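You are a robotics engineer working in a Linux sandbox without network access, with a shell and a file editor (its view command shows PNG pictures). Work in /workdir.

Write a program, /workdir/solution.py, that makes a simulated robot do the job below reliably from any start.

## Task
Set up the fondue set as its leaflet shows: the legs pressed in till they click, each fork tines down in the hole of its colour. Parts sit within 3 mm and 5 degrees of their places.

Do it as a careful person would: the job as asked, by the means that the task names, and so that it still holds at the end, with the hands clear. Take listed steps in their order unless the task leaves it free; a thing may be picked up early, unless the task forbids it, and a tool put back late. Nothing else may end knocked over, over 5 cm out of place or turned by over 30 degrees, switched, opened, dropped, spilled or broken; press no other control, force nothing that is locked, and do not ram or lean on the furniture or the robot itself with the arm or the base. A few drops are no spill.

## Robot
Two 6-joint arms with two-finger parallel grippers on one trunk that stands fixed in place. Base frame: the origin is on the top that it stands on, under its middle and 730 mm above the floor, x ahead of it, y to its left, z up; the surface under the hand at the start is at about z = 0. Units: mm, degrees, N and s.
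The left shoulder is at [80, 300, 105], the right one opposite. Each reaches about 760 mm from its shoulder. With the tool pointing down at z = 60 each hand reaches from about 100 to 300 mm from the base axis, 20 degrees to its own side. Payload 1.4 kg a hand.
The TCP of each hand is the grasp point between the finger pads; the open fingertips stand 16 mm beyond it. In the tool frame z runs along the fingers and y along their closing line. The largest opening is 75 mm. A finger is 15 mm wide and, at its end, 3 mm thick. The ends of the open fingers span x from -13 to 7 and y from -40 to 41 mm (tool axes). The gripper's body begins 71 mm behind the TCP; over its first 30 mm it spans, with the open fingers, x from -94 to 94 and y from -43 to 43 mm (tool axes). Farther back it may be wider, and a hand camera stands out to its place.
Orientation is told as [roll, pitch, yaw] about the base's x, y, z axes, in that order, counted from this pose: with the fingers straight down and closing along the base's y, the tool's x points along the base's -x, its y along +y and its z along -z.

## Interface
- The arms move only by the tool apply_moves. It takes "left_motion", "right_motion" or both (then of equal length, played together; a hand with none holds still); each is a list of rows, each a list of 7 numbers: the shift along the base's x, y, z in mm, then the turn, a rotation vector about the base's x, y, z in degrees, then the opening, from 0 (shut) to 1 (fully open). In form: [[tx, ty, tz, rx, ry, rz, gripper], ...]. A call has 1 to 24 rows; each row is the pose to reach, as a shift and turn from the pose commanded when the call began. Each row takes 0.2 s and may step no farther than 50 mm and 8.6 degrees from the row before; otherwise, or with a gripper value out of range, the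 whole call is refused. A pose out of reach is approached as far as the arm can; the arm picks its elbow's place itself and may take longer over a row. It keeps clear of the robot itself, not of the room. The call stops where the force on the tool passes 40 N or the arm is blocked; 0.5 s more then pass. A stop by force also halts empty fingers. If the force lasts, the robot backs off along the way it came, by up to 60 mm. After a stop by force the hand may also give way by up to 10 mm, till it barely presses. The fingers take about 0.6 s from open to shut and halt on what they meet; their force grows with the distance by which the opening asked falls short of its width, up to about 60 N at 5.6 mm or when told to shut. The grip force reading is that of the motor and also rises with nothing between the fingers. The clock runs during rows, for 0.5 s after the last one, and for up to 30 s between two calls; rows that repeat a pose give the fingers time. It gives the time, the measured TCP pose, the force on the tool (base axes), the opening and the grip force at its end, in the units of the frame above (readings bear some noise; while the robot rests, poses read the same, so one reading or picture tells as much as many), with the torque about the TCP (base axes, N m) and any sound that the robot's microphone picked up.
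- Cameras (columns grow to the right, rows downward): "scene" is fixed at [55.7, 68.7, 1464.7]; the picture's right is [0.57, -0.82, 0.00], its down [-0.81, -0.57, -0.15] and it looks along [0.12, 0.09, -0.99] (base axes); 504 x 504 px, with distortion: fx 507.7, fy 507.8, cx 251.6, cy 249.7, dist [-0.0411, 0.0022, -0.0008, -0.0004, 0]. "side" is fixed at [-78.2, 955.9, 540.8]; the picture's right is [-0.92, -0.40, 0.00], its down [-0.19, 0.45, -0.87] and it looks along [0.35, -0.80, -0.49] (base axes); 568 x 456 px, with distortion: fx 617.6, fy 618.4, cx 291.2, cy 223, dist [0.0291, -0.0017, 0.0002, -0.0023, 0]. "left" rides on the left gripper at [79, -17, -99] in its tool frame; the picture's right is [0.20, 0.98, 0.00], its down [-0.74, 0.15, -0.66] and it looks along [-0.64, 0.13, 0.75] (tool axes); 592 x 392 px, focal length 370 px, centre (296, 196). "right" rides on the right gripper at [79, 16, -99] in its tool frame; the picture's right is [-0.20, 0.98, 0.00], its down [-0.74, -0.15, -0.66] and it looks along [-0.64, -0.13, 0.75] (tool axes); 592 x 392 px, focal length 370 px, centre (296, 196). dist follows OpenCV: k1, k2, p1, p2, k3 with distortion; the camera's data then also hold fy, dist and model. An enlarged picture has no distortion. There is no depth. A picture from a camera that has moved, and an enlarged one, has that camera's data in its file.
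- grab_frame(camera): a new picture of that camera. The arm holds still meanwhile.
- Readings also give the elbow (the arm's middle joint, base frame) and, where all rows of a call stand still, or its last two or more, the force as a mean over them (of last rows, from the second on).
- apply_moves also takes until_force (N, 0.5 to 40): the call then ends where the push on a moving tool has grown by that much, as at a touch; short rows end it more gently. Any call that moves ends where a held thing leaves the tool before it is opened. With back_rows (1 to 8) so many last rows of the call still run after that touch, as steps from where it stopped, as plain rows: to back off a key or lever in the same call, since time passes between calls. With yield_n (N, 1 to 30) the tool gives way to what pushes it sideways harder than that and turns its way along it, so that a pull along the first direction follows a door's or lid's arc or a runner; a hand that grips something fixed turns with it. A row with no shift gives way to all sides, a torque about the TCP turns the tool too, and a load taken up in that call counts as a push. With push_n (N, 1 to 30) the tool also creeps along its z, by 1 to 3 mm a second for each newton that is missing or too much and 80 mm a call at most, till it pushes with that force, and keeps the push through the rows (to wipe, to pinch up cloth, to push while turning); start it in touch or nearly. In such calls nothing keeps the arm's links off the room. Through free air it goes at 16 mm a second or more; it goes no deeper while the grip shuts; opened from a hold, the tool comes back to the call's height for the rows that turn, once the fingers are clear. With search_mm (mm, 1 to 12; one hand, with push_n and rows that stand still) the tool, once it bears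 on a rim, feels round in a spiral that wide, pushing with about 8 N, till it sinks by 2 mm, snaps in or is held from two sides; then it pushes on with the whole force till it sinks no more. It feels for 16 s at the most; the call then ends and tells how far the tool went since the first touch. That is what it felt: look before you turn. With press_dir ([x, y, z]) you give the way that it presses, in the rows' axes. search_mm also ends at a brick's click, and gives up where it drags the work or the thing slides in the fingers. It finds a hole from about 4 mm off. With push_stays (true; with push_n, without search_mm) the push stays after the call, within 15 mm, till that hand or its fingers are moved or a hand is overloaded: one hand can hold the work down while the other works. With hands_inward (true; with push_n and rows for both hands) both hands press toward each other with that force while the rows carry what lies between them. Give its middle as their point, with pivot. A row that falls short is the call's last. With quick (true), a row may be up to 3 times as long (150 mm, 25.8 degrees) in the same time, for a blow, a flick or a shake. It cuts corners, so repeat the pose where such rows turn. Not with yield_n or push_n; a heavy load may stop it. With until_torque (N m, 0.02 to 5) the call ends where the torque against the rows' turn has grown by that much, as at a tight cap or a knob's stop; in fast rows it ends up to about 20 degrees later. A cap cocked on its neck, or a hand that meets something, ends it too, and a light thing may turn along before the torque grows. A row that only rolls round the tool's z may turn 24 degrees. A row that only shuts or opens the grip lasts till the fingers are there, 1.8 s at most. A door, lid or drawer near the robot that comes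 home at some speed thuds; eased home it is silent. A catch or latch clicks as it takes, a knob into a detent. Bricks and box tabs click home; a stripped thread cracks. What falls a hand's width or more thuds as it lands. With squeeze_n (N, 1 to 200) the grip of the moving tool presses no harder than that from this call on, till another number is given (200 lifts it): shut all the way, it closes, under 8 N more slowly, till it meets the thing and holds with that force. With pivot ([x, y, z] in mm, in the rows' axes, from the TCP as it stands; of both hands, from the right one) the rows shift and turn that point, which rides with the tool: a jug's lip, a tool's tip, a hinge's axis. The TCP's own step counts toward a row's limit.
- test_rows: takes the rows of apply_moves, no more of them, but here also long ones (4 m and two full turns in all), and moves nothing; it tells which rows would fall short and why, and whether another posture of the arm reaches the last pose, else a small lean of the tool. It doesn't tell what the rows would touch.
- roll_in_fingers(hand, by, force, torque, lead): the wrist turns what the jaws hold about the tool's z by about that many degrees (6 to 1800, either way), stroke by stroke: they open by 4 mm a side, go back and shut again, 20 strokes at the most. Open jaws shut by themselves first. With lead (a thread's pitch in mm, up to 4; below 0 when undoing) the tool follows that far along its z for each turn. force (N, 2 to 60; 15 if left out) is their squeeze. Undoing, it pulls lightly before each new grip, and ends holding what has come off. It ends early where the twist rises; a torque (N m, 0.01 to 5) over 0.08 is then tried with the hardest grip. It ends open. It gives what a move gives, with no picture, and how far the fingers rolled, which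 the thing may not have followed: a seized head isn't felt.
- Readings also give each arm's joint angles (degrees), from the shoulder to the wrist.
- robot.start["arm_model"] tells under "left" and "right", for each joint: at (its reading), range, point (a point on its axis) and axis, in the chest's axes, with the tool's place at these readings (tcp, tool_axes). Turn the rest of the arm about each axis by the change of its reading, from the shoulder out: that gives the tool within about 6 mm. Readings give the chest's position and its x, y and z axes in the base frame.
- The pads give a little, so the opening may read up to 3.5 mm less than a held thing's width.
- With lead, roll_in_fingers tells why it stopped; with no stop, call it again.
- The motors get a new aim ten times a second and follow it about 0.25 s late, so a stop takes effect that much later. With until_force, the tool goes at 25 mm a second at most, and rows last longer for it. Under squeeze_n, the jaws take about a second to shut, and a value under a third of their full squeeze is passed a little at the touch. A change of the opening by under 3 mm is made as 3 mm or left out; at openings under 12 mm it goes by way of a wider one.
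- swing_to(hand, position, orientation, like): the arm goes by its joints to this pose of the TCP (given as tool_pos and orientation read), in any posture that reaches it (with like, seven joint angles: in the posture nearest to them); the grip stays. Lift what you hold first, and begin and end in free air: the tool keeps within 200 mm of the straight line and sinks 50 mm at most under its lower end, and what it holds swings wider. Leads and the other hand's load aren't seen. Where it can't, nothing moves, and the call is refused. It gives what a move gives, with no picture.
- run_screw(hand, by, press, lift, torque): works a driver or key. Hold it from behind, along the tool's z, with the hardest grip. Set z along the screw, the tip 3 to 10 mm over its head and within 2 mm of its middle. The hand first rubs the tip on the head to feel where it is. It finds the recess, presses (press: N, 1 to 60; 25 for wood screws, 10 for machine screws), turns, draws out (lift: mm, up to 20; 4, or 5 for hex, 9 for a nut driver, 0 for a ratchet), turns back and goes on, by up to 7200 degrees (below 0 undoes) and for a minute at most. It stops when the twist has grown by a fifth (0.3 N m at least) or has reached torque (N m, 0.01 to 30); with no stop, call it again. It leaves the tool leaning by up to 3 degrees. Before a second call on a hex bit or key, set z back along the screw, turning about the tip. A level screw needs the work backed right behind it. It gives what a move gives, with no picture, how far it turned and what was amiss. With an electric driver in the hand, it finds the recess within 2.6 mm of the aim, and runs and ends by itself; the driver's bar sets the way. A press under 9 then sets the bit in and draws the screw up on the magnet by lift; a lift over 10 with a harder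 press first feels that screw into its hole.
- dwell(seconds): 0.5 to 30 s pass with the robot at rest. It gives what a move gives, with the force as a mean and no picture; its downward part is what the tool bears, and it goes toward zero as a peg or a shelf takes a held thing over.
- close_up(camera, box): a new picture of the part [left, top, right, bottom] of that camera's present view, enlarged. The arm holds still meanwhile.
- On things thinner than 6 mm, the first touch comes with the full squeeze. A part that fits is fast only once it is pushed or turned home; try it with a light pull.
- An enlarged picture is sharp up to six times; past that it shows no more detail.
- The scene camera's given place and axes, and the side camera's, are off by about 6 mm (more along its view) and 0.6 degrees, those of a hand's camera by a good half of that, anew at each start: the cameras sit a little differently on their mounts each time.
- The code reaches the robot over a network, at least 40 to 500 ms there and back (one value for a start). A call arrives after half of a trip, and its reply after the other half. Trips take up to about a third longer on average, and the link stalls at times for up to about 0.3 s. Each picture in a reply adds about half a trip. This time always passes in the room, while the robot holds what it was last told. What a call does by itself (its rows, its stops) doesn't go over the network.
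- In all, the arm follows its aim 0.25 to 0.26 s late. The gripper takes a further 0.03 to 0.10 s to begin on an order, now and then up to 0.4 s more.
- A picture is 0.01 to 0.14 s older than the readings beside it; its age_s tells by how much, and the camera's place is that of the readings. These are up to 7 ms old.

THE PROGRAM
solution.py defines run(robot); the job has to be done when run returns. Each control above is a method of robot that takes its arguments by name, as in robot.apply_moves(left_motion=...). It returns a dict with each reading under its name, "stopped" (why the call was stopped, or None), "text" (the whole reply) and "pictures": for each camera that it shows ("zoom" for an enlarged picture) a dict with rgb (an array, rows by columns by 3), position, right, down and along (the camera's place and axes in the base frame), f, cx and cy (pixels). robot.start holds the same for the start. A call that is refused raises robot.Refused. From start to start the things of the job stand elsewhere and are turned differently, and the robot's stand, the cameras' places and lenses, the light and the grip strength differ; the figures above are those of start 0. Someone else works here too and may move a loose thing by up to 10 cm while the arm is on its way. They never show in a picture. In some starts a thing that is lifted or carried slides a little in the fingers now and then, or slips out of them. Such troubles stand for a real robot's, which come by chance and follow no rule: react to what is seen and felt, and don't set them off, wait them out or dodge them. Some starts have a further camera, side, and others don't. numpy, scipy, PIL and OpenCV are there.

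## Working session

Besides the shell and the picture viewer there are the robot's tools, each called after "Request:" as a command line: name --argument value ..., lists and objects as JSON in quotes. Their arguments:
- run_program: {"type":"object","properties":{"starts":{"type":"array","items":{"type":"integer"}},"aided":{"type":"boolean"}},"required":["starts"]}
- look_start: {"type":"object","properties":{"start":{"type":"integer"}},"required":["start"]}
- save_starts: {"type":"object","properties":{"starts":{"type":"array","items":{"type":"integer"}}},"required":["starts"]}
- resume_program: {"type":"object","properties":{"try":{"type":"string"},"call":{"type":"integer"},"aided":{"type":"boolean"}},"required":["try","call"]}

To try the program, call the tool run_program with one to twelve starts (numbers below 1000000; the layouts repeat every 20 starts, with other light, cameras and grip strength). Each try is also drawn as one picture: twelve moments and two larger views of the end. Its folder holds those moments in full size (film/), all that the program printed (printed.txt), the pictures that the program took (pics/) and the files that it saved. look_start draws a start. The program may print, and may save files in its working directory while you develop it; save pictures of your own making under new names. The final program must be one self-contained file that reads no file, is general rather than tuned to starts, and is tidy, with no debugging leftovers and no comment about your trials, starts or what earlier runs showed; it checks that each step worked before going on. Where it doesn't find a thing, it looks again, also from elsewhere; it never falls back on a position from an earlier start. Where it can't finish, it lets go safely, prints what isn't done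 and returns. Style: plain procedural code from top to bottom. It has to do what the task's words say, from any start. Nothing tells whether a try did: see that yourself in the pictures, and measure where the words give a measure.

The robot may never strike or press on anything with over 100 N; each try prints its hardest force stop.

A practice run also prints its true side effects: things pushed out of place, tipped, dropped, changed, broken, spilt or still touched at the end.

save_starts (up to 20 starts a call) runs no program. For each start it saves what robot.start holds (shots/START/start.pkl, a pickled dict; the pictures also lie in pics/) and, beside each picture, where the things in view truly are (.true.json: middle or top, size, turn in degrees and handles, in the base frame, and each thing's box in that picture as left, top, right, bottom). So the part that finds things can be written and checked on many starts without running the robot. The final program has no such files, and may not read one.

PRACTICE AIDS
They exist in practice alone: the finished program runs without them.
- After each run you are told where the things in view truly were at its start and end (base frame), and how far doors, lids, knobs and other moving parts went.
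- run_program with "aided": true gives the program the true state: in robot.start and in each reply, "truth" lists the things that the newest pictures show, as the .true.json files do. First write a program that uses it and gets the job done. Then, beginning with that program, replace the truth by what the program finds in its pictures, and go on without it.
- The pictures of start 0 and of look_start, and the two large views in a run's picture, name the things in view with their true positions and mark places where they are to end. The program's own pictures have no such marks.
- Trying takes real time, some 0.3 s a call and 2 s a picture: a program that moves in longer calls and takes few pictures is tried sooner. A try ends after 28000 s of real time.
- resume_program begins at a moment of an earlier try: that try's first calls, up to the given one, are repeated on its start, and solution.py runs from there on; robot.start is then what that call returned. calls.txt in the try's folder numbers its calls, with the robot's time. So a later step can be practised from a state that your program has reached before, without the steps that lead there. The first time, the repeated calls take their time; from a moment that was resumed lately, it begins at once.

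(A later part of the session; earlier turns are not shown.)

```bash
cd /workdir && cat src/b_vision.py src/c_parts.py
```

```text
# ------------------------------------------------------------------ pictures

def make_view(picture, pose, fingers=()):
    """A picture with its camera's true pose; `fingers` are convex sets of points that hide a part of it."""
    view = {'rgb': cv2.GaussianBlur(picture['rgb'].astype(np.float32), (0, 0), 0.7), 'pose': pose, 'slopes': {},
            'f': np.array([picture['f'], picture.get('fy', picture['f'])]), 'solids': [],
            'centre': np.array([picture['cx'], picture['cy']]), 'dist': picture.get('dist'),
            'clear': np.zeros(picture['rgb'].shape[:2], np.uint8)}
    view['clear'][3:-3, 3:-3] = 1
    for points in fingers:
        local = carry(inverse(pose), points)
        pixels = np.clip(to_pixels(view, local[local[:, 2] > 5]), -20000, 20000)
        cv2.fillConvexPoly(view['clear'], cv2.convexHull(pixels.astype(np.int32)), 0)
    return view


def to_pixels(view, local):
    flat = local[..., :2] / np.maximum(local[..., 2:], 1)
    if view['dist'] is not None:
        k1, k2, p1, p2, k3 = view['dist']
        x, y, r2 = flat[..., 0], flat[..., 1], np.minimum((flat ** 2).sum(-1), 2)
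        flat = flat * (1 + k1 * r2 + k2 * r2 ** 2 + k3 * r2 ** 3)[..., None] + np.stack(
            [2 * p1 * x * y + p2 * (r2 + 2 * x * x), p1 * (r2 + 2 * y * y) + 2 * p2 * x * y], -1)
    return view['centre'] + view['f'] * flat


def project(view, points, pose=np.eye(4)):
    return to_pixels(view, carry(inverse(view['pose']) @ pose, points))


def pick_pixels(image, pixels):
    x = np.clip(np.rint(pixels[..., 0]), 0, image.shape[1] - 1).astype(int)
    y = np.clip(np.rint(pixels[..., 1]), 0, image.shape[0] - 1).astype(int)
    return image[y, x]


def pixels_per_mm(view, place):
    return view['f'][0] / max(length(place - view['pose'][:3, 3]), 1)


# An outline is a table with a row for each edge point: place, tangent, outward direction, and the
# colour by which its inside exceeds its outside (ANY: just some change of colour).
ANY, LIGHT, DARK = np.zeros(3), np.ones(3) / 3 ** 0.5, -np.ones(3) / 3 ** 0.5
BLUE, GREEN, YELLOW, RED = unit(np.array([[-1, -0.2, 0.7], [-1, 0.3, -0.3], [0.4, 0.3, -1], [0.3, -1, -0.7]]))


def round_edge(radius, z, tint, count=40, at=(0, 0), inward=False):
    out = circle(1, 0, count)
    return np.c_[out * radius + [*at, z], np.cross(UP, out), -out if inward else out, np.tile(tint, (count, 1))]


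def straight_edge(a, b, out, tint, count=12):
    a, b = np.array(a, float), np.array(b, float)
    return np.c_[np.linspace(a, b, count), np.tile([*unit(b - a), *out, *tint], (count, 1))]


def rounded_edge(a, b, out, radius, eye, tint, count):
    """One side of the silhouette of a rounded bar from a to b."""
    a, b = np.array(a, float), np.array(b, float)
    normal = unit(np.cross(b - a, eye - (a + b) / 2))
    normal *= np.sign(normal @ out)
    return straight_edge(a + normal * radius, b + normal * radius, normal, tint, count)


def half(edge, eye, near):
    """The part of a round edge that faces the eye, or that faces away."""
    facing = (edge[:, 6:9] * unit((eye - edge[:, :3]) * [1, 1, 0])).sum(1)
    return edge[facing > 0.1] if near else edge[facing < -0.1]


def can_edge(radius, low, high, eye, tint, counts=(40, 4), ends=(-1, 1)):
    """The silhouette of a cylinder round the z axis: its two sides and the arcs of its ends."""
    if length(eye[:2]) < radius * 1.5:
        return round_edge(radius, high if eye[2] > high else low, tint, counts[0])
    spread = np.degrees(np.arccos(radius / length(eye[:2])))
    rows = [straight_edge(out * radius + UP * (low + 2.5), out * radius + UP * (high - 2.5), out, tint, counts[1])
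            for out in about('z', heading(eye) + np.array([spread, -spread]))[:, :3, 0]]
    for end in ends:
        z = high if end > 0 else low
        rows.append(half(round_edge(radius, z, tint, counts[0]), eye, (eye[2] - z) * end < 0))
        rows[-1][:, 8] = end
    return np.vstack(rows)


def in_sight(solids, eyes, points, slack=-0.8):
    """Whether nothing solid lies between the points and the eyes."""
    rays = eyes - points
    steps = np.minimum(np.cumsum(np.linspace(1.5, 6, 70)), length(rays)[..., None] - 25)
    return gaps_to(solids, points[..., None, :] + unit(rays)[..., None, :] * steps[..., None], 10.0).min(-1) > slack


def visible_edges(view, thing, pose):
    eye = view['pose'][:3, 3]
    edges = thing['shape'](carry(inverse(pose), [eye])[0])
    return edges[in_sight(view['solids'] + put_at(pose, thing['solids']), eye, carry(pose, edges[:, :3]))]


def drawn(view, edges, poses):
    """An outline's pixels, tangents and outward normals in a view."""
    pixels = project(view, edges[:, :3], poses)
    along, out = (project(view, edges[:, :3] + 0.1 * edges[:, k:k + 3], poses) - pixels for k in (3, 6))
    along = unit(along)
    normals = along[..., ::-1] * [1, -1]
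    return pixels, along, normals * np.where((normals * out).sum(-1) < 0, -1, 1)[..., None]


def edge_slopes(view, blur):
    """The picture's edges, from -127 to 127; those that an earlier picture from the same place also shows count little."""
    if blur not in view['slopes']:
        soft = cv2.GaussianBlur(np.log(view['rgb'] + 25), (0, 0), blur)
        slopes = -np.stack(np.gradient(soft, axis=(1, 0)), -1) * (blur + 0.7)
        size = partial(np.linalg.norm, axis=(2, 3), keepdims=True)
        slopes /= size(slopes) + 0.035
        if 'earlier' in view:
            slopes *= np.clip(size(slopes - edge_slopes(view['earlier'], blur) / np.float32(127)) / (size(slopes) + 0.1) * 1.5, 0.4, 1)
        view['slopes'][blur] = np.int8(np.rint(slopes * 127))
    return view['slopes'][blur]


def best_match(view, edges, poses, step):
    """How well an outline matches the picture's edges (0 to 1) at each of some poses about `step` mm apart."""
    blur = max(round(1.2 * step * pixels_per_mm(view, poses[:, :3, 3].mean(0))) / 2, 0.5)
    plain, scores = length(edges[:, 9:]) == 0, []
    for part in np.array_split(poses, len(poses) // 1000 + 1):
        pixels, along, normals = drawn(view, edges, part)
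        slopes = pick_pixels(edge_slopes(view, blur), pixels) / 127
        across, lengthwise = (slopes[..., 0] * v[..., :1] + slopes[..., 1] * v[..., 1:] for v in (normals, along))
        fits = np.where(plain, length(across), (across * edges[:, 9:]).sum(-1) * 1.2) - length(lengthwise)
        seen = pick_pixels(view['clear'], pixels)
        scores.append(((np.maximum(fits, -0.2) * seen).sum(1), seen.sum(1)))
    sums, counts = np.concatenate(scores, 1)
    return sums / np.maximum(counts, max(0.8 * np.percentile(counts, 75), 20))


def coloured_share(view, thing, pose):
    """How much of a thing's outline has a strong colour just inside."""
    pixels, _, normals = drawn(view, visible_edges(view, thing, pose), pose)
    pixels = pixels - normals * 4 * pixels_per_mm(view, pose[:3, 3])
    red, _, blue = np.log(pick_pixels(view['rgb'], pixels)[pick_pixels(view['clear'], pixels) > 0] + 25).T
    return (np.abs(red - blue - 0.04) > 0.17).sum() / max(len(red), 1)


def search_pose(views, thing, guess, spread, axes):
    """The best matching pose within `spread` (mm and degrees in `axes`) of a guess, found from coarse to fine."""
    random, spread, rest = np.random.default_rng(0), np.array(spread, float), inverse(axes) @ guess
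    step = max(spread[:3].max() / 5, 1.2)
    sixes = random.uniform(-1, 1, (2500, 6)) * spread
    sixes[0], pose = 0, guess
    for share in (0.3, 0.18, 0.1, 0.05, 0):
        poses = axes @ nudge(sixes) @ rest
        scores = np.mean([best_match(view, visible_edges(view, thing, pose), poses, step) for view in views], 0)
        best, pose = sixes[np.argsort(-scores)[:25]], poses[scores.argmax()]
        sixes = np.clip(np.tile(best, (24, 1)) + random.normal(0, share, (600, 6)) * spread, -spread, spread)
        sixes[:25], step = best, max(step * 0.65, 0.7)
    if thing.get('coloured'):
        scores *= min(2 * max(coloured_share(view, thing, pose) for view in views), 1)
    return pose, scores.max()


def nearest_edges(view, edges, pixels, normals, reach):
    """For each outline point the offset to the best edge along its normal, and whether there is one."""
    steps = np.arange(-reach - 1.5, reach + 1.51, 0.5)
    spots = pixels[:, None] + normals[:, None] * steps[:, None]
    colours = np.stack([map_coordinates(view['rgb'][..., c], [spots[..., 1], spots[..., 0]], order=1, mode='nearest')
                        for c in range(3)], -1)
    change, tints = colours[:, :-2] - colours[:, 2:], edges[:, None, 9:]
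    strength = np.where(length(tints) == 0, length(change), (change * tints).sum(-1))
    before, here, after, steps = strength[:, :-2], strength[:, 1:-1], strength[:, 2:], steps[2:-2]
    peaks = (here >= before) & (here > after) & (here > 4)
    best = np.argmax(peaks * np.sqrt(np.abs(here)) * np.exp(-(steps / reach) ** 2), 1)
    before, here, after, found = (v[np.arange(len(edges)), best] for v in (before, here, after, peaks))
    return steps[best] + 0.25 * np.clip((before - after) / (before - 2 * here + after - 1e-9), -1, 1), found


def fit_outline(views, thing, guess, spread, reach=3.0, axes=None, start=None):
    """Fit a thing's outline to the edges in some views.

    `spread` is how far the pose may be from `guess` (mm and degrees in `axes`, else in its own), `reach`
    how far off the outline may be at `start` (mm). Returns the pose, the share of visible points that
    lie on an edge, and how well the pictures fix each of the six numbers, as an information matrix."""
    spread, axes = np.maximum(np.array(spread, float), 1e-3), guess if axes is None else axes
    rest = inverse(axes) @ guess
    six = np.zeros(6) if start is None else six_of(inverse(axes) @ start @ inverse(rest))
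    trials = np.vstack([np.zeros(6), np.eye(6) * 0.02])
    outlines = [visible_edges(view, thing, axes @ nudge(six) @ rest) for view in views]
    for share in (1, 0.7, 0.5, 0.35, 0.25, 0.18, 0.1):
        rows, gaps, scales, visible, pose = [], [], [], 0, axes @ nudge(six) @ rest
        for view, edges in zip(views, outlines):
            pixels, _, normals = drawn(view, edges, pose)
            seen = pick_pixels(view['clear'], pixels) > 0
            edges, pixels, normals, visible = edges[seen], pixels[seen], normals[seen], visible + seen.sum()
            scale = pixels_per_mm(view, pose[:3, 3])
            span = round(max(reach * share * scale, 1.5) * 2) / 2
            offsets, found = nearest_edges(view, edges, pixels, normals, span)
            moved = project(view, edges[found, :3], axes @ nudge(six + trials) @ rest)
            rows.append(((moved[1:] - moved[0]) * normals[found]).sum(-1).T / 0.02)
            gaps.append(offsets[found])
            scales.append(np.full(found.sum(), max(span / 4, 0.12 * scale)))
        scales = np.concatenate(scales)
        rows, gaps, step = np.vstack(rows) / scales[:, None], np.concatenate(gaps) / scales, np.zeros(6)
        for width in (3, 2, 1.5, 1, 1, 1):
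            weights = 0.3 / (1 + ((gaps - rows @ step) / width) ** 2) ** 2
            information = rows.T @ (rows * weights[:, None])
            step = np.linalg.solve(information + np.diag(spread ** -2), rows.T @ (weights * gaps) - six / spread ** 2)
        six = six + step
    quality = (np.abs(gaps - rows @ step) < 1.7).sum() / max(visible, 25)
    pose = axes @ nudge(six) @ rest
    mark('fit', [(v.get('id'), drawn(v, e, pose)[0], pick_pixels(v['clear'], drawn(v, e, pose)[0]), drawn(v, e, guess)[0], getattr(thing['shape'], '__name__', 'fork_shape'), quality, v['pose'], pose) for v, e in zip(views, outlines)])  # dbg
    return pose, quality, information


def outline_length(view, thing, pose):
    """A measure of how many pixels of a thing's outline lie on edges."""
    edges = visible_edges(view, thing, pose)
    pixels, _, normals = drawn(view, edges, pose)
    offsets, found = nearest_edges(view, edges, pixels, normals, 2)
    stretch = length(project(view, edges[:, :3] + edges[:, 3:6], pose) - pixels)
    return (stretch * found * pick_pixels(view['clear'], pixels) / (1 + offsets ** 2)).sum() + 1


def take_picture(robot, camera, box=None):
    if box is None:
        return robot.grab_frame(camera=camera)['pictures'][camera]
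    return robot.close_up(camera=camera, box=[int(v) for v in box])['pictures']['zoom']


def zoom_box(robot, camera, pose, points):
    """The part of a camera's picture that holds these points, or None if that is nearly all of it."""
    picture = robot.start['pictures'][camera]
    size = np.array(picture['rgb'].shape[1::-1])
    pixels = np.clip(project(make_view(picture, pose), points), 0, size)
    share = max((np.ptp(pixels, axis=0) / size).max(), 1 / 6)
    if share > 0.85:
        return None
    corner = np.clip((pixels.min(0) + pixels.max(0) - share * size) / 2, 0, size * (1 - share))
    return [*corner, *(corner + share * size)]


def hand_view(arm, points=None):
    """A picture from the hand's camera, enlarged round `points` if they are given."""
    robot, hand = arm['robot'], arm['hand']
    box = None if points is None else zoom_box(robot, hand, tool_now(arm) @ hand_camera(arm), points)
    picture = take_picture(robot, hand, box)
    arm['reading'] = read_camera(picture) @ inverse(arm['camera'])
    tool = tool_now(arm)
    view = make_view(picture, tool @ hand_camera(arm), [carry(tool, part) for part in hand_hulls(width_now(arm))])
    view['id'] = DEV['n']  # dbg
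    return dict(view, hand=hand, tool=tool, angles=angles_now(arm))


# ------------------------------------------------------------------ the set's parts
# Each part's frame has its origin in the middle of its foot and z up, as it stands in the finished set.
# The base's frame has its origin on the table, under the middle of the burner's seat.

BOARD_TOP = 10.0
SOCKETS = circle(58, 41.3, 3)
HOLES = {'red': 54, 'yellow': 18, 'green': -18, 'blue': -54}
HOLE_ROW, BLOCK_TOP, HOLE_DEPTH, HOLE_PLAY = -117.0, 80.0, 48.0, 2.4
TINTS = {'red': RED, 'yellow': YELLOW, 'green': GREEN, 'blue': BLUE}
FINGERTIP = np.array([1.5, 0, 16])


def solid(low, high, radius=0.0, half=(0, 0), at=(0, 0), hollow=-1e4, lean=0):
    """An upright cylinder, tube or box."""
    return frame([*at, 0], [0, lean, 0]), np.array(half, float), radius, hollow, low, high


def base_shape(eye):
    return np.vstack([round_edge(31.67, 34.4, LIGHT, 50)] + [round_edge(12.63, 41.3, LIGHT, 24, s[:2]) for s in SOCKETS]
                     + [round_edge(12.33, BLOCK_TOP, TINTS[c], 24, (x, HOLE_ROW)) for c, x in HOLES.items()])


def cup_shape(eye):
    rim = [half(round_edge(26, 27.5, LIGHT), eye, True), round_edge(23.5, 27.8, LIGHT, inward=True)]
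    return np.vstack([can_edge(26, 1.2, 27.5, eye, ANY, (40, 6))] + (rim if angle(eye - UP * 28, UP) < 75 else []))


def tin_shape(eye):
    top = [round_edge(18.4, 30, BLUE)]
    return np.vstack([can_edge(21.2, 1.4, 29.6, eye, ANY, (40, 6))] + (top if angle(eye - UP * 30, UP) < 75 else []))


def lid_shape(eye):
    dots = [round_edge(3.4, 16.8, LIGHT, 8, spot[:2]) for spot in circle(20, 0, 8)]
    return np.vstack([can_edge(29.6, 0.8, 15.6, eye, ANY), round_edge(8.05, 28.3, LIGHT, 16), *dots])


def leg_shape(eye):
    return np.vstack([can_edge(7.95, 0, 81, eye, DARK, (20, 20)), can_edge(3.3, 82, 92.7, eye, DARK, (12, 3), [1])])


def ring_shape(eye):
    return np.vstack([round_edge(54.1, 12, ANY, 60), round_edge(43.85, 12, ANY, 60), half(round_edge(54.1, 0, ANY, 40), eye, True)])


def pot_shape(eye):
    rim = round_edge(59.8, 62.3, RED, 80)
    handles = [rounded_edge([x * 10.7, y * 62, 51.4], [x * 10.7, y * 72.5, 51.4], [x, 0, 0], 5.75, eye, RED, 7)
               for x in (-1, 1) for y in (-1, 1)]
    handles += [rounded_edge([-10, y * 72.75, 51.4], [10, y * 72.75, 51.4], [0, y, 0], 5.75, eye, RED, 7) for y in (-1, 1)]
    return np.vstack([round_edge(55.1, 62.5, RED, 80, inward=True), half(rim[np.abs(rim[:, 0]) > 20], eye, False), *handles])


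def fork_shape(eye, tint):
    """The sides of the shaft, and the sides and ends of the handle, whose edges are rounded by 3 mm."""
    corners, sight = grid([-2, 2], [-3.2, 3.2], [0]), unit(eye * [1, 1, 0])
    across, rows = np.cross(UP, sight), []
    for out in (across, -across):
        side = corners[np.argmax(corners @ out)] + out * 3
        rows += [straight_edge(side + UP * 118, side + UP * 173, out, tint, 16),
                 straight_edge(out * 2 + UP * 26, out * 2 + UP * 105, out, ANY, 12)]
    for z, out in ((114.7, -UP), (175, UP)):
        ray = unit(eye - UP * z)
        end = UP * z - sight * (corners @ sight).max() * np.sign(ray @ out) + unit(out - ray * (ray @ out)) * 3
        rows.append(straight_edge(end - across * 2.5, end + across * 2.5, out, tint, 5))
    return np.vstack(rows)


def grasps(tip, pitches, yaws=(0,), cost=0.0):
    """Tool poses in a part's frame with the fingertips at `tip`, turned about its axis, each with a cost."""
    return [(about('z', yaw) @ frame(tip) @ tilt(0, pitch) @ frame(-FINGERTIP), cost + abs(pitch - pitches[0]) / 100)
            for yaw in yaws for pitch in pitches]


def side_grasps(height, beyond, pitches):
    """Grasps for a part that has fallen over, with the fingertips `beyond` its axis."""
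    return [grasp for pitch in pitches for sign in (1, -1) for grasp in grasps([sign * beyond, 0, height], [sign * pitch], cost=1.5)]


ROUND, TWO_WAYS = about('z', np.arange(0, 360, 10)), about('z', [0, 180])
LEANS = (5, 10, 15, 20, 25, 30, 0, -5, -10, -15, -20)
# width: across the grip; opening: to get round it; rise: straight up from where it lies; entry: straight down into its place;
# middle: the height on its axis about which it is looked for; rests: the ways it can lie, as lean and the middle's height;
# stand: how far its stand raises it; let_go: how far over its place it is let go; match: the least that shows it is there;
# within: how many mm and degrees it may be seen from its place, at the height `judged`;
# flip: where its foot is if a lying one is mistaken end for end.
KINDS = {
    'cup': dict(shape=cup_shape, solids=[solid(0, 28, 26, hollow=23.5), solid(0, 3.5, 25)], spins=ROUND,
                grasps=grasps([0, 0, 11], LEANS) + side_grasps(14, 6, (40, 50, 130, 140)),
                width=52, opening=70, rise=45, entry=8, middle=18, rests=[(0, 18), (90, 26), (180, 10)], match=0.45,
                flip=28),
    'tin': dict(shape=tin_shape, solids=[solid(0, 30, 21.2)], spins=ROUND,
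                grasps=grasps([0, 0, 22], LEANS) + grasps([0, 0, 26.5], (0, 5), cost=1) + side_grasps(15, 6, (40, 50, 130, 140)),
                width=43, opening=60, rise=45, entry=20, middle=20, rests=[(0, 20), (90, 21.5), (180, 10)], let_go=3.5,
                match=0.5, flip=30, coloured=True),
    'lid': dict(shape=lid_shape, solids=[solid(0, 16, 29.6), solid(15, 29, 8)], spins=ROUND, grasps=grasps([0, 0, 19], LEANS),
                width=16, opening=34, rise=45, entry=14, middle=15, rests=[(0, 15)], yaws=(0, 15, 30), match=0.52),
    'leg': dict(shape=leg_shape, solids=[solid(0, 81.5, 8), solid(81, 94, 3.3)], spins=ROUND,
                grasps=grasps([0, 0, 58], LEANS) + side_grasps(60, 4, (50, 60, 70, 90)),
                width=16, opening=34, rise=55, entry=14, middle=50, rests=[(0, 50), (90, 8)], stand=2, match=0.5, flip=94),
    'ring': dict(shape=ring_shape, solids=[solid(0, 12, 54, hollow=43)], spins=ROUND,
                 grasps=sum((grasps([0, y, 2 + pitch / 12], [pitch], cost=pitch / 150)
                             for y in (-48, 48) for pitch in range(10, 55, 5)), []),
                 width=12, opening=30, rise=45, entry=14, middle=12, rests=[(0, 12)], match=0.42),
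    'pot': dict(shape=pot_shape, spins=TWO_WAYS,
                solids=[solid(8, 62, 59, hollow=54.5), solid(0, 10, 40), solid(7, 14, 55),
                        *(solid(47, 55, half=(15, 10), at=(0, y)) for y in (-68, 68))],
                grasps=sum((grasps([0, y, 38], (15, 20, 25, 30, 35, 10, 5, 0), (-90, -70, -55, -45, -35, 35, 45, 55, 70, 90))
                            for y in (-56, 56)), []),
                width=6, opening=26, rise=50, entry=12, middle=60, rests=[(0, 60)], yaws=range(0, 180, 10), match=0.42,
                within=(2.7, 3.5)),
    **{f'{colour} fork': dict(
        shape=partial(fork_shape, tint=tint), solids=[solid(0, 112, 1.9), solid(112, 178, 3, half=(1.8, 3))], spins=TWO_WAYS,
        grasps=(grasps([7, 0, 140], (65, 70, 60, 55, 50, 75, 90)) + grasps([-7, 0, 144], (-90, -100, -110, -80), cost=0.2)
                + grasps([1, 0, 140], (65, 70, 60, 55, 75), cost=0.1) + grasps([-2, 0, 144], (-90, -100, -110), cost=0.2)),
        width=13, opening=28, rise=45, entry=49, middle=140, rests=[(90, 5)], stand=12, match=0.39,
        within=(3.5, 2.2), judged=89, flip=290, step=2, hue=unit(tint - tint.mean()))
       for colour, tint in TINTS.items()}}

# The leaflet's steps in order: the part's kind and its place in the base's frame.
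STEPS = {'cup': ('cup', [0, 0, 27.3]), 'tin': ('tin', [0, 0, 31.7]), 'lid': ('lid', [0, 0, 48.7]),
         **{f'leg {k + 1}': ('leg', [*SOCKETS[k, :2], 28]) for k in range(3)},
         'ring': ('ring', [0, 0, 110]), 'pot': ('pot', [0, 0, 115]),
         **{f'{colour} fork': (f'{colour} fork', [x, HOLE_ROW, BLOCK_TOP - HOLE_DEPTH]) for colour, x in HOLES.items()}}
PARTS = {name: dict(KINDS[kind], kind=kind.split()[-1], goal=frame(place)) for name, (kind, place) in STEPS.items()}

BASE = dict(shape=base_shape, middle=0, yaws=range(-60, 61, 5),
            solids=[solid(0, 27, half=(80, 115), at=(4, -25)), solid(0, 34.4, 31.7),
                    solid(0, BLOCK_TOP, half=(72, 16), at=(0, HOLE_ROW)), *(solid(0, 41.3, 12.7, at=s[:2]) for s in SOCKETS)])
TABLE = solid(-50, 0, half=(2000, 2000))
BOARD_MIDDLE, BOARD_HALF = np.array([-60, -25]), np.array([163, 330])
# Round the base: its work board, the leaflet that leans behind it, room for other things beside and behind them,
# and the unknown beyond the table.
SURROUNDINGS = [solid(-50, BOARD_TOP, half=BOARD_HALF, at=BOARD_MIDDLE),
                solid(-20, 345, half=(40, 235), at=(165, -35), lean=36), solid(0, 190, half=(150, 900), at=(320, 0)),
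                solid(0, 115, half=(250, 200), at=(0, 565)), solid(0, 115, half=(250, 200), at=(0, -600)),
                solid(0, 2000, half=(500, 500), at=(440, -1240)), solid(0, 2000, half=(500, 2000), at=(830, 0))]
```

```bash
cd /workdir && cat src/d_plan.py src/e_look.py
```

```text
# ------------------------------------------------------------------ keeping clear

# A finger's cross-sections: tool z, least and greatest tool x, thickness.
FINGER = np.array([[-70, -94, 8, 27], [-55, -94, 8, 27], [-30, -35, 8, 17], [0, -13, 7, 6.5], [16, -4, 7, 3]])


def hand_hulls(width):
    """The fingers and the gripper's plate as convex sets of points in the tool's frame, a little enlarged."""
    finger = np.vstack([grid([low - 1, high + 1], [width / 2 - 0.7, width / 2 + thick + 1], [z + 0.7])
                        for z, low, high, thick in FINGER[1:]])
    return [finger, finger * [1, -1, 1], grid([-94, 22], [-70, 70], [-70, -80])]


def hand_balls(arm, opening):
    """The hand as balls in the tool's frame: x, y, z, radius."""
    balls = []
    for z in (16, 8, 0, -10, -20, -30, -42, -55, -70):
        low, high, thick = (np.interp(z, FINGER[:, 0], FINGER[:, k]) for k in (1, 2, 3))
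        sides = np.outer([-1, 1], [opening / 2, opening / 2 + thick]).ravel()
        balls.append(grid(np.linspace(low, high, int((high - low) / 18) + 2), sides, [z], [0]))
    lens = arm['camera'][:3, 3]
    return np.vstack([*balls, grid([-84, -50, -20, 10], [-33, 0, 33], [-80], [11]), grid([-44], [0], [-105, -135], [35]),
                      np.linspace([*lens + [7, 0, -8], 18], [0, 0, -135, 10], 5)])


def put_at(pose, solids):
    return [(pose @ own, *rest) for own, *rest in solids]


def surface_points(solids):
    points = []
    for pose, size, radius, _, low, high in solids:
        outline = grid(*np.outer(size + radius, [-1, 1]), [0]) if size.any() else circle(radius, 0, int(radius / 5) + 3)
        points += [carry(pose, outline + UP * z) for z in np.linspace(low, high, int((high - low) / 30) + 2)]
    return np.vstack(points)


def gaps_to(solids, points, far=110.0):
    """The distance of each point from the nearest solid, up to `far`."""
    flat = points.reshape(-1, 3).astype(np.float32)
    least = np.full(len(flat), far, np.float32)
    for pose, size, radius, hollow, low, high in solids:
        x, y, z = np.float32(pose[:3, :3].T) @ (flat - np.float32(pose[:3, 3])).T
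        x, y, up = np.abs(x) - size[0], np.abs(y) - size[1], np.maximum(z - high, low - z)
        near = np.flatnonzero((np.maximum(x, y) < least + radius) & (up < least))
        x, y, up = x[near], y[near], up[near]
        out = np.hypot(np.maximum(x, 0), np.maximum(y, 0)) + np.minimum(np.maximum(x, y), 0)
        side = np.maximum(out - radius, hollow - out)
        least[near] = np.minimum(least[near], np.where(np.minimum(side, up) > 0, np.hypot(side, up), np.maximum(side, up)))
    return least.reshape(points.shape[:-1])


def rod(a, b, radius):
    return swung(frame(a), 2, b - a), np.zeros(2), radius, -1e4, -radius / 2, length(b - a) + radius / 2


def arm_solids(arm):
    """The whole arm where it stands now."""
    tool, joints = tool_now(arm), carry(mount(arm, arm['fit']), link_points(arm, angles_now(arm)))
    hand = [solid(-170, -70, 40, at=(-44, 0)), solid(-90, -30, half=(57, width_now(arm) / 2 + 28), at=(-37, 0)),
            solid(-30, 16, half=(22, width_now(arm) / 2 + 15), at=(-13, 0)),
            solid(-140, -88, half=(55, 18), at=(50, arm['camera'][1, 3]))]
    return [rod(a, b, 42) for a, b in zip(joints, joints[1:])] + put_at(tool, hand)


def grown(solids, margin):
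    return [(pose, size, radius + margin, hollow, low - margin, high + margin) for pose, size, radius, hollow, low, high in solids]


def load_solids(arm, without=None):
    return [] if arm['holds'] in (None, without) else put_at(tool_now(arm) @ arm['held'], PARTS[arm['holds']]['solids'])


def set_solids(job, without=None):
    """The base and the parts, as far as it is known where they are."""
    solids = put_at(job['base'], BASE['solids']) + job['stands']
    for name, pose in job['things'].items():
        solids += [] if name == without else put_at(pose, PARTS[name]['solids'])
    return solids


def obstacles(job, arm, without=None):
    """Everything that this arm has to keep clear of."""
    solids = [TABLE, solid(0, 75, 48), solid(0, 900, 28)]
    for other in job['arms']:
        solids += put_at(mount(other, other['fit']) @ frame(other['foot']), [solid(0, 135, 42), solid(0, 6, half=(36, 100))])
        solids += [] if other is arm else grown(arm_solids(other), 22) + load_solids(other, without)
    return solids + put_at(job['board'], SURROUNDINGS) + set_solids(job, without)


def arm_gaps(arm, q, solids, balls):
    """For motor angles q: the gaps between the solids or the upper arm and each of the hand's balls, then the links'."""
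    joints = carry(mount(arm, arm['fit']), link_points(arm, q))
    hand = carry(true_tool(arm, q), balls[:, :3])
    links = np.einsum('pj,njk->npk', [[0, 1, 0, 0], [0, .7, .3, 0], [0, .35, .65, 0], [0, 0, 1, 0], [0, 0, 0, 1]], joints)
    upper, rest = joints[:, 1:2] - joints[:, :1], hand - joints[:, :1]
    share = np.clip((rest * upper).sum(-1) / (upper ** 2).sum(-1), 0, 1)
    own = length(rest - share[..., None] * upper) - 38
    return np.c_[np.minimum(gaps_to(solids, hand), own) - balls[:, 3], gaps_to(solids, links) - 42]


def merit(arm, tools, solids, opening, rise):
    """How well the hand can stand at each pose and up to `rise` above it: about 1 is good, under 0 impossible."""
    shape, tools = tools.shape[:-2], tools.reshape(-1, 4, 4)
    q = np.stack([motor_angles(arm, raised(tools, height)) for height in (0, rise / 3, rise)])
    value = np.minimum((joint_room(arm, q).min(0) - 1) / 5, 1)
    balls, able = hand_balls(arm, opening), np.flatnonzero(value > 0)
    wanted = np.r_[np.minimum(1.5 + length(balls[:, :3] - FINGERTIP - balls[:, :3] * [0, 1, 0]) / 10, 10), [15] * 5]
    for level in q:
        if len(able):
            room = (arm_gaps(arm, level[able], solids, balls) / wanted).min(1)
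            value[able] = np.minimum(value[able], (room - 0.25) / 0.75)
            able = able[value[able] > 0]
    awkward = (np.abs(q[0, :, 5]) / 400 + np.abs(q[0, :, 4] - 90) / 400)
    return np.where(value > 0, value * (1 - awkward), -1).reshape(shape)


def route(job, arm, goal):
    """Motor angles, closely spaced, along the clearest of some ways from the present command to `goal`."""
    start, solids = backward(arm, arm['command']), obstacles(job, arm)
    balls = hand_balls(arm, max(arm['opening'], width_now(arm) * bool(arm['holds'])))
    balls = balls[(balls[:, 3] > 0) | (np.arange(len(balls)) % 3 == 0) | (balls[:, 2] > 10)]
    if arm['holds']:
        load = carry(arm['held'], surface_points(PARTS[arm['holds']]['solids']))
        balls = np.vstack([balls, np.c_[load, np.zeros(len(load))]])
    ends = arm_gaps(arm, np.array([start, goal]), solids, balls).min(1)
    best = None
    for up, inward, early in [(0, 0, 0.3), *grid([40, 80, 130, 200], [0, 70, -50], [0.15, 0])]:
        tools = forward(arm, np.array([start + (goal - start) * early, goal - (goal - start) * early]))
        shifts = UP * up - inward * unit((tools[:, :3, 3] - arm['foot']) * [1, 1, 0])
        corners = backward(arm, frame(shifts) @ tools)
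        if corners[:, 2].min() < arm['limits'][2, 0]:
            continue
        corners = np.vstack([start, np.clip(corners, arm['limits'][:, 0] + 1, arm['limits'][:, 1] - 1), goal])
        dense = np.vstack([np.linspace(a, b, count, endpoint=False)
                           for a, b, count in zip(corners, corners[1:], (9, 24, 9))] + [goal])
        way = np.r_[0, np.cumsum(length(np.diff(forward(arm, dense)[:, :3, 3], axis=0)))]
        gaps = arm_gaps(arm, dense, solids, balls).min(1)
        wanted = np.minimum(np.minimum(ends[0] + way / 3, ends[1] + (way[-1] - way) / 3), 28)
        short = max((wanted - gaps).max(), 0)
        cost = way[-1] + 25 * short + 1e4 * (gaps < np.minimum(wanted - 2, 6)).any()
        if best is None or cost < best[0]:
            best = cost, dense
        if short < 3 and cost == best[0] < 1e4:
            break
    note('route', best and best[0], 'ends', ends, 'tried', up, inward, early)  # dbg
    if best is None or best[0] > 1e4:
        raise Failed('there is no free way for the arm')
    return best[1]


def travel(job, arm, tool, speed=35.0):
    goal = motor_angles(arm, tool)
    if joint_room(arm, goal) < 0:
        raise Failed('a pose is out of reach')
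    play(arm, [*paced(arm, route(job, arm, goal), speed), goal, goal])  # the last rows let it come to rest for a picture
    rebase(arm)


def reaches(job, arm, tool):
    """Travel to a pose that the job can do without. Returns whether the arm got there."""
    try:
        travel(job, arm, tool)
        return True
    except Failed:
        glide(arm, above(arm, tool_now(arm), 40), 10)
        return False


def folded(arm, swing):
    """Motor angles of the arm drawn in, and swung by so many degrees to its own side."""
    return np.array([swing * np.sign(arm['foot'][1]) * arm['sign'], -15, 97, 84, 90, 0])


def park(job, arm, swing):
    if np.abs(angles_now(arm) - folded(arm, swing)).max() > 3:
        play(arm, paced(arm, route(job, arm, folded(arm, swing)), 45))


def grasp_merits(job, name, pose, placing):
    """Tool poses and their merits, by spin and grasp, for taking the part at `pose` or for leaving it there."""
    arm, part = job['arms'][0], PARTS[name]
    tools = pose @ part['spins'][:, None] @ np.array([tool for tool, _ in part['grasps']])
    solids = obstacles(job, arm, name)
    if placing:
        return tools, merit(arm, tools, solids, part['width'] + 8, part['entry'] + 20)
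    return tools, merit(arm, tools, solids + put_at(pose, part['solids']), part['opening'], part['rise'])


# ------------------------------------------------------------------ looking with the hands

def viewpoints(job, arm, target, distances, room):
    """Reachable tool poses, `room` clear of everything, that point the camera at `target`; with motor angles and eyes."""
    yaw, pitch, roll, distance = grid(range(-165, 181, 15), (-10, 0, 8, 16, 26, 38, 52, 66), (-25, 0, 25), distances).T
    turns = about('z', heading(target - arm['foot'])) @ about('y', -pitch) @ about('x', roll) @ tilt(yaw)
    cameras = turns @ hand_camera(arm)
    eyes = target - cameras[:, :3, :3] @ unit(np.array([0, -0.22, 1])) * distance[:, None]
    tools = frame(eyes - cameras[:, :3, 3]) @ turns
    q = motor_angles(arm, tools)
    able = np.flatnonzero((joint_room(arm, q) > 4) & (eyes[:, 2] > target[2] + 0.3 * distance))
    gaps = arm_gaps(arm, q[able], obstacles(job, arm), hand_balls(arm, arm['opening'])).min(1)
    able = able[gaps > np.clip(np.sort(gaps)[-20:].min(initial=room), room / 2, room)]
    if not len(able):
        raise Failed('there is no place to look from')
    return tools[able], q[able], eyes[able]


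def two_viewpoints(job, arm, target, distances, name, *wanted):
    """Two tool poses, on well different sides of a part, from which the camera sees most of each `wanted` set of points."""
    tools, q, eyes = viewpoints(job, arm, target, distances, 24)
    own = make_view(arm['robot'].start['pictures'][arm['hand']], hand_camera(arm), hand_hulls(arm['opening']))
    solids = behind(job, {'hand': arm['hand']}, name)['solids']
    shares = [(in_sight(solids, eyes[:, None], points) * pick_pixels(own['clear'], project(own, points, inverse(tools)))).mean(1)
              for points in wanted]
    seen = np.mean(shares, 0) - 3 * np.maximum(0.4 - np.min(shares, 0), 0)
    rays, way = eyes - target, np.abs(q - angles_now(arm)).max(1)
    cost = length(rays) / 100 + np.abs(angle(rays, UP) - 40) / 25 + np.abs(q[:, 4] - 90) / 60 + np.abs(q[:, 5]) / 150 - 8 * seen
    sides = unit(rays[:, :2])
    pairs = (cost + way / 150)[:, None] + cost + 8 * (sides @ sides.T) ** 2 + np.abs(q[:, None] - q).max(-1) / 150
    note('viewpoints', arm['hand'], len(q), pairs.min(), seen[list(np.unravel_index(pairs.argmin(), pairs.shape))])  # dbg
    return tools[list(np.unravel_index(pairs.argmin(), pairs.shape))]


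def outline_points(thing, pose, count):
    """Some points spread over a thing's outline."""
    edges = thing['shape'](np.array([-200.0, 0, 400]))
    return carry(pose, edges[np.linspace(0, len(edges) - 1, count).astype(int), :3])


def behind(job, view, without=None):
    """The view with what may hide the part `without`, or else the base."""
    solids = set_solids(job, without)[0 if without else len(BASE['solids']):]
    for arm in job['arms']:
        solids += load_solids(arm, without)
        solids += [] if arm['hand'] == view['hand'] else arm_solids(arm)
    return dict(view, solids=solids)


def base_in(job, view, doubt):
    """The base's pose as it appears in a view whose direction may be off by `doubt` degrees."""
    view, step = behind(job, view), 0.6 if doubt > 3 else 0.3
    turns = np.arange(-doubt, doubt + 0.01, step)
    turns = frame(turn=grid(turns, turns, np.arange(-(doubt // 2), doubt // 2 + 1) * 1.5))
    poses = view['pose'] @ turns @ inverse(view['pose']) @ job['base']
    pose = poses[best_match(view, visible_edges(view, BASE, job['base'])[::2], poses, step * 4).argmax()]
    for reach in (min(doubt, 5), 1.5):
        pose, quality, information = fit_outline([view], BASE, pose, [doubt] * 3 + [doubt / 2.5] * 3, reach)
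    return pose, quality, information


def calibrate(job, arm, count):
    """Look at the base from several sides and fit the arm's model to what the camera sees."""
    floor = np.diag([0.4, 0.4, 0.3, 0.1, 0.1, 0.1]) ** 2
    target, sights, tried = carry(job['base'], [[0, -40, 45]])[0], [], []

    def misses(fit, usual=1e6):
        """What the model leaves unexplained; a sight that misses by far more than `usual` counts less."""
        rows = np.array([weight @ six_of(inverse(job['base']) @ true_tool(arm, q, fit) @ hand_camera(arm, fit) @ seen)
                         for q, seen, weight in sights])
        return np.r_[(rows * (1 + (length(rows)[:, None] / usual) ** 2) ** -0.42).ravel(), fit / FIT_SPREAD]

    while len(sights) < count and len(tried) < count + 6:
        tools, q, eyes = viewpoints(job, arm, target, (200, 250, 310), 55 if len(sights) < 2 else 28)
        value = -np.abs(angle(eyes - target, UP) - 25) * 1.2 - np.abs(length(eyes - target) - 230) / 4
        value -= 3 * np.maximum(np.abs(q[:, 4] - 90) - 45, 0)
        if tried:
            value += length((q[:, None] - tried) * [2, 1, 1, 1, 1.2, 0.5]).min(1) - np.abs(q - tried[-1]).max(1) / 8
        else:
            value -= np.abs(q[:, 5]) + np.abs(q[:, 4] - 90)
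        tried.append(q[value.argmax()])
        if not reaches(job, arm, tools[value.argmax()]):
            continue
        view = hand_view(arm)
        pose, quality, information = base_in(job, view, 12 if len(sights) < 2 else 8 if len(sights) < 4 else 3)
        note('calibrate', arm['hand'], view['angles'].round(), quality, six_of(inverse(job['base']) @ pose))  # dbg
        if quality > 0.7:
            weight = np.linalg.cholesky(np.linalg.inv(np.linalg.inv(information + np.eye(6) * 0.01) + floor)).T
            sights.append((view['angles'], inverse(view['pose']) @ pose, weight))
            result = least_squares(misses, arm['fit'])
            if result.cost < 200:
                arm['fit'] = result.x
            else:  # the sights contradict each other
                del sights[-1 if len(sights) > 2 else 0:]
    if len(sights) > 4:
        arm['fit'] = least_squares(partial(misses, usual=5), arm['fit']).x
    if len(sights) < count / 2:
        raise Failed(f"the {arm['hand']} hand's camera can't make out the base")
    note('fit', arm['fit'], length(misses(arm['fit'])[:-18].reshape(-1, 6)))  # dbg
    mark('arm', {k: v for k, v in arm.items() if k not in ('robot', 'reply')})  # dbg


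def anchored(job, view, doubt):
    """The view with its camera's pose corrected by the base, or None if it doesn't show the base where that is held to be."""
    if doubt > 1:
        pose, quality, _ = base_in(job, view, doubt)
    else:
        pose, quality, _ = fit_outline([behind(job, view)], BASE, job['base'], [1.2, 1.2, 0.7, 0.2, 0.2, 0.2], 3)
    note('base', quality, six_of(inverse(job['base']) @ pose))  # dbg
    return dict(view, pose=job['base'] @ inverse(pose) @ view['pose']) if quality > 0.6 else None


def middle_of(name, pose):
    return carry(pose, [[0, 0, PARTS[name]['middle']]])[0]


def goal_of(job, name):
    return job['base'] @ PARTS[name]['goal']


def part_in(job, views, name, guess, spread, axes=None, share=1.0):
    """A part's pose in some views, or None if they don't show it within `spread` of `guess`."""
    views, part = [behind(job, view, name) for view in views], PARTS[name]
    axes = frame(middle_of(name, guess)) if axes is None else axes
    pose, match = search_pose(views, part, guess, spread, axes)
    pose, quality, _ = fit_outline(views, part, guess, np.array(spread) / 2, 1.5, axes, pose)
    if name == 'pot' and len(views) > 1:  # only its small handles tell how it is turned
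        upright = frame(middle_of(name, pose))
        start, match = search_pose(views, part, pose, [2, 2, 2, 1, 1, 12], upright)
        pose, quality, _ = fit_outline(views, part, pose, [1, 1, 1, 0.5, 0.5, 6], 1.5, upright, start)
    note('part', name, len(views), match, quality, six_of(inverse(axes) @ pose @ inverse(guess) @ axes), pose[:3, 3])  # dbg
    return pose if match > part['match'] * share else None


def evidence(job, views, name, pose):
    """How strongly the views speak for a pose: its match, weighed by how much of the outline they show."""
    outlines = [visible_edges(behind(job, view, name), PARTS[name], pose) for view in views]
    counts = [int(pick_pixels(view['clear'], project(view, edges[:, :3], pose)).sum()) for view, edges in zip(views, outlines)]
    matches = [best_match(view, edges, pose[None], 0.7)[0] for view, edges in zip(views, outlines)]
    note('evidence', name, np.array(matches), counts)  # dbg
    return np.dot(matches, counts) / (sum(counts) + 1) ** 0.5


def near_goal(job, name, pose):
    return length((pose - goal_of(job, name))[:3, 3]) < 20


def could_lie(job, name, pose):
    """Whether a loose part could lie like this: on something, and not sunk into anything."""
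    under = [TABLE, *put_at(job['board'], SURROUNDINGS[:1]), *set_solids(dict(job, stands=[]), name)]
    gaps = gaps_to(under, carry(pose, surface_points(PARTS[name]['solids'])))
    return -8 < gaps.min() < 9 + PARTS[name].get('stand', 0) and gaps_to(under[2:], middle_of(name, pose)[None])[0] > 4


def views_of_loose(job, name, pose):
    """Two views of a part that lies about, from the working hand."""
    arm, views = job['arms'][0], []
    distances = (230, 270, 320) if PARTS[name]['kind'] in ('pot', 'ring', 'fork') else (170, 210, 270)
    park(job, job['arms'][1], 0)
    for tool in two_viewpoints(job, arm, middle_of(name, pose), distances, name, outline_points(PARTS[name], pose, 15)):
        travel(job, arm, tool)
        views.append(hand_view(arm))
    return views


def set_viewpoints(job, arm, name, pose):
    """Two tool poses that show a part at or over its place together with the base, and the points to enlarge."""
    target, marks, shown = pose[:3, 3] + UP * 15, outline_points(BASE, job['base'], 13), None
    if PARTS[name]['kind'] == 'fork':
        marks = carry(job['base'], grid(np.linspace(-68, 68, 6), [HOLE_ROW - 13, HOLE_ROW + 13], [BLOCK_TOP]))
        target[2], shown = BLOCK_TOP + 35, [*marks, *(circle(20, BLOCK_TOP + 135, 4) + target * [1, 1, 0])]
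    return two_viewpoints(job, arm, target, (180, 220, 270, 330, 400), name, outline_points(PARTS[name], pose, 13), marks), shown


def views_in_set(job, arm, name, pose):
    """Two views of a part at or over its place, corrected by the base where they show it."""
    (tools, shown), views = set_viewpoints(job, arm, name, pose), []
    for tool in tools:
        travel(job, arm, tool)
        views.append(hand_view(arm, shown))
    park(job, job['arms'][1], 0)
    return [view for view in (anchored(job, view, 2) for view in views) if view] or [dict(view, adrift=True) for view in views]


def inspect(job, name):
    """Look at a part from two sides and note its pose, or forget it if it isn't there. Returns whether it is."""
    (arm, helper), kind, guess = job['arms'], PARTS[name]['kind'], job['things'][name]
    if not near_goal(job, name, guess):
        views = views_of_loose(job, name, guess)
    elif kind == 'fork':
        views = views_in_set(job, helper, name, guess)
    else:
        park(job, helper, 0)
        views = views_in_set(job, arm, name, guess)
    lean = {'cup': 18, 'tin': 18, 'lid': 18, 'fork': 8}.get(kind, 6)
    turn = {'lid': 23, 'pot': 8}.get(kind, 8 * (abs(guess[2, 2]) < 0.7))
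    starts = [guess]
    if 'flip' in PARTS[name] and guess[2, 2] < 0.7:
        starts.append(guess @ frame(UP * PARTS[name]['flip']) @ about('x', 180))
    del job['things'][name]
    for spread, share in (([12, 12, 10, lean, lean, turn], 1), ([22, 22, 18, 22, 22, turn * 2], 1.1)):
        poses = [part_in(job, views, name, start, spread, share=share) for start in starts]
        poses = [pose for pose in poses if pose is not None and (near_goal(job, name, pose) or could_lie(job, name, pose))]
        if poses:
            job['things'][name] = max(poses, key=partial(evidence, job, views, name))
            break
    pose = job['things'].get(name)  # dbg
    mark('inspect', (name, [(v['id'], v['pose'], v['tool']) for v in views], guess, pose))  # dbg
    return name in job['things']


def check_grip(job, arm, fresh=False):
    """Look where a freshly taken part sits in the fingers, or whether it has slid since. Returns the view."""
    name, view = arm['holds'], hand_view(arm)
    part, tool, views = PARTS[name], view['tool'], [behind(job, view, name)]
    guess = tool @ arm['held']
    near, _, _ = fit_outline(views, part, guess, [2.5, 0.4, 2.5, 0.7, 1, 0.7], 2.5, tool)
    start, match = search_pose(views, part, guess, [9, 0.7, 12, 2, 14, 2], tool)
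    far, _, _ = fit_outline(views, part, guess, [5, 0.5, 6, 1.2, 7, 1.2], 1.5, tool, start)
    gain = outline_length(views[0], part, far) / outline_length(views[0], part, near)
    moved = length((near - guess)[:3, 3])
    note('held', name, 'near', six_of(inverse(tool) @ near @ inverse(arm['held'])), 'gain', gain, match, six_of(inverse(tool) @ far @ inverse(arm['held'])))  # dbg
    if gain > 1.12 and length((far - near)[:3, 3]) > 1.5:
        arm.update(held=inverse(tool) @ far, seen=inverse(tool) @ far, slid=True)
    elif fresh or moved > 2 and outline_length(views[0], part, near) > 1.12 * outline_length(views[0], part, guess):
        arm.update(held=inverse(tool) @ near, seen=inverse(tool) @ near, slid=not fresh)
    return view


def watch_grip(job):
    """Look with the other hand, from two sides, how the held part stands to the base. Returns whether that worked."""
    arm, helper = job['arms']
    name, believed = arm['holds'], tool_now(arm) @ arm['held']
    try:
        views = views_in_set(job, helper, name, believed)
    except Failed:
        park(job, helper, 0)
        return False
    spread = [8, 3, 2 if PARTS[name]['kind'] == 'leg' else 8, 2, 9, 2]
    pose = None if 'adrift' in views[0] else part_in(job, views, name, believed, spread, tool_now(arm), 0.75)
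    if pose is not None:
        arm['held'] = inverse(tool_now(arm)) @ pose
    return pose is not None
```

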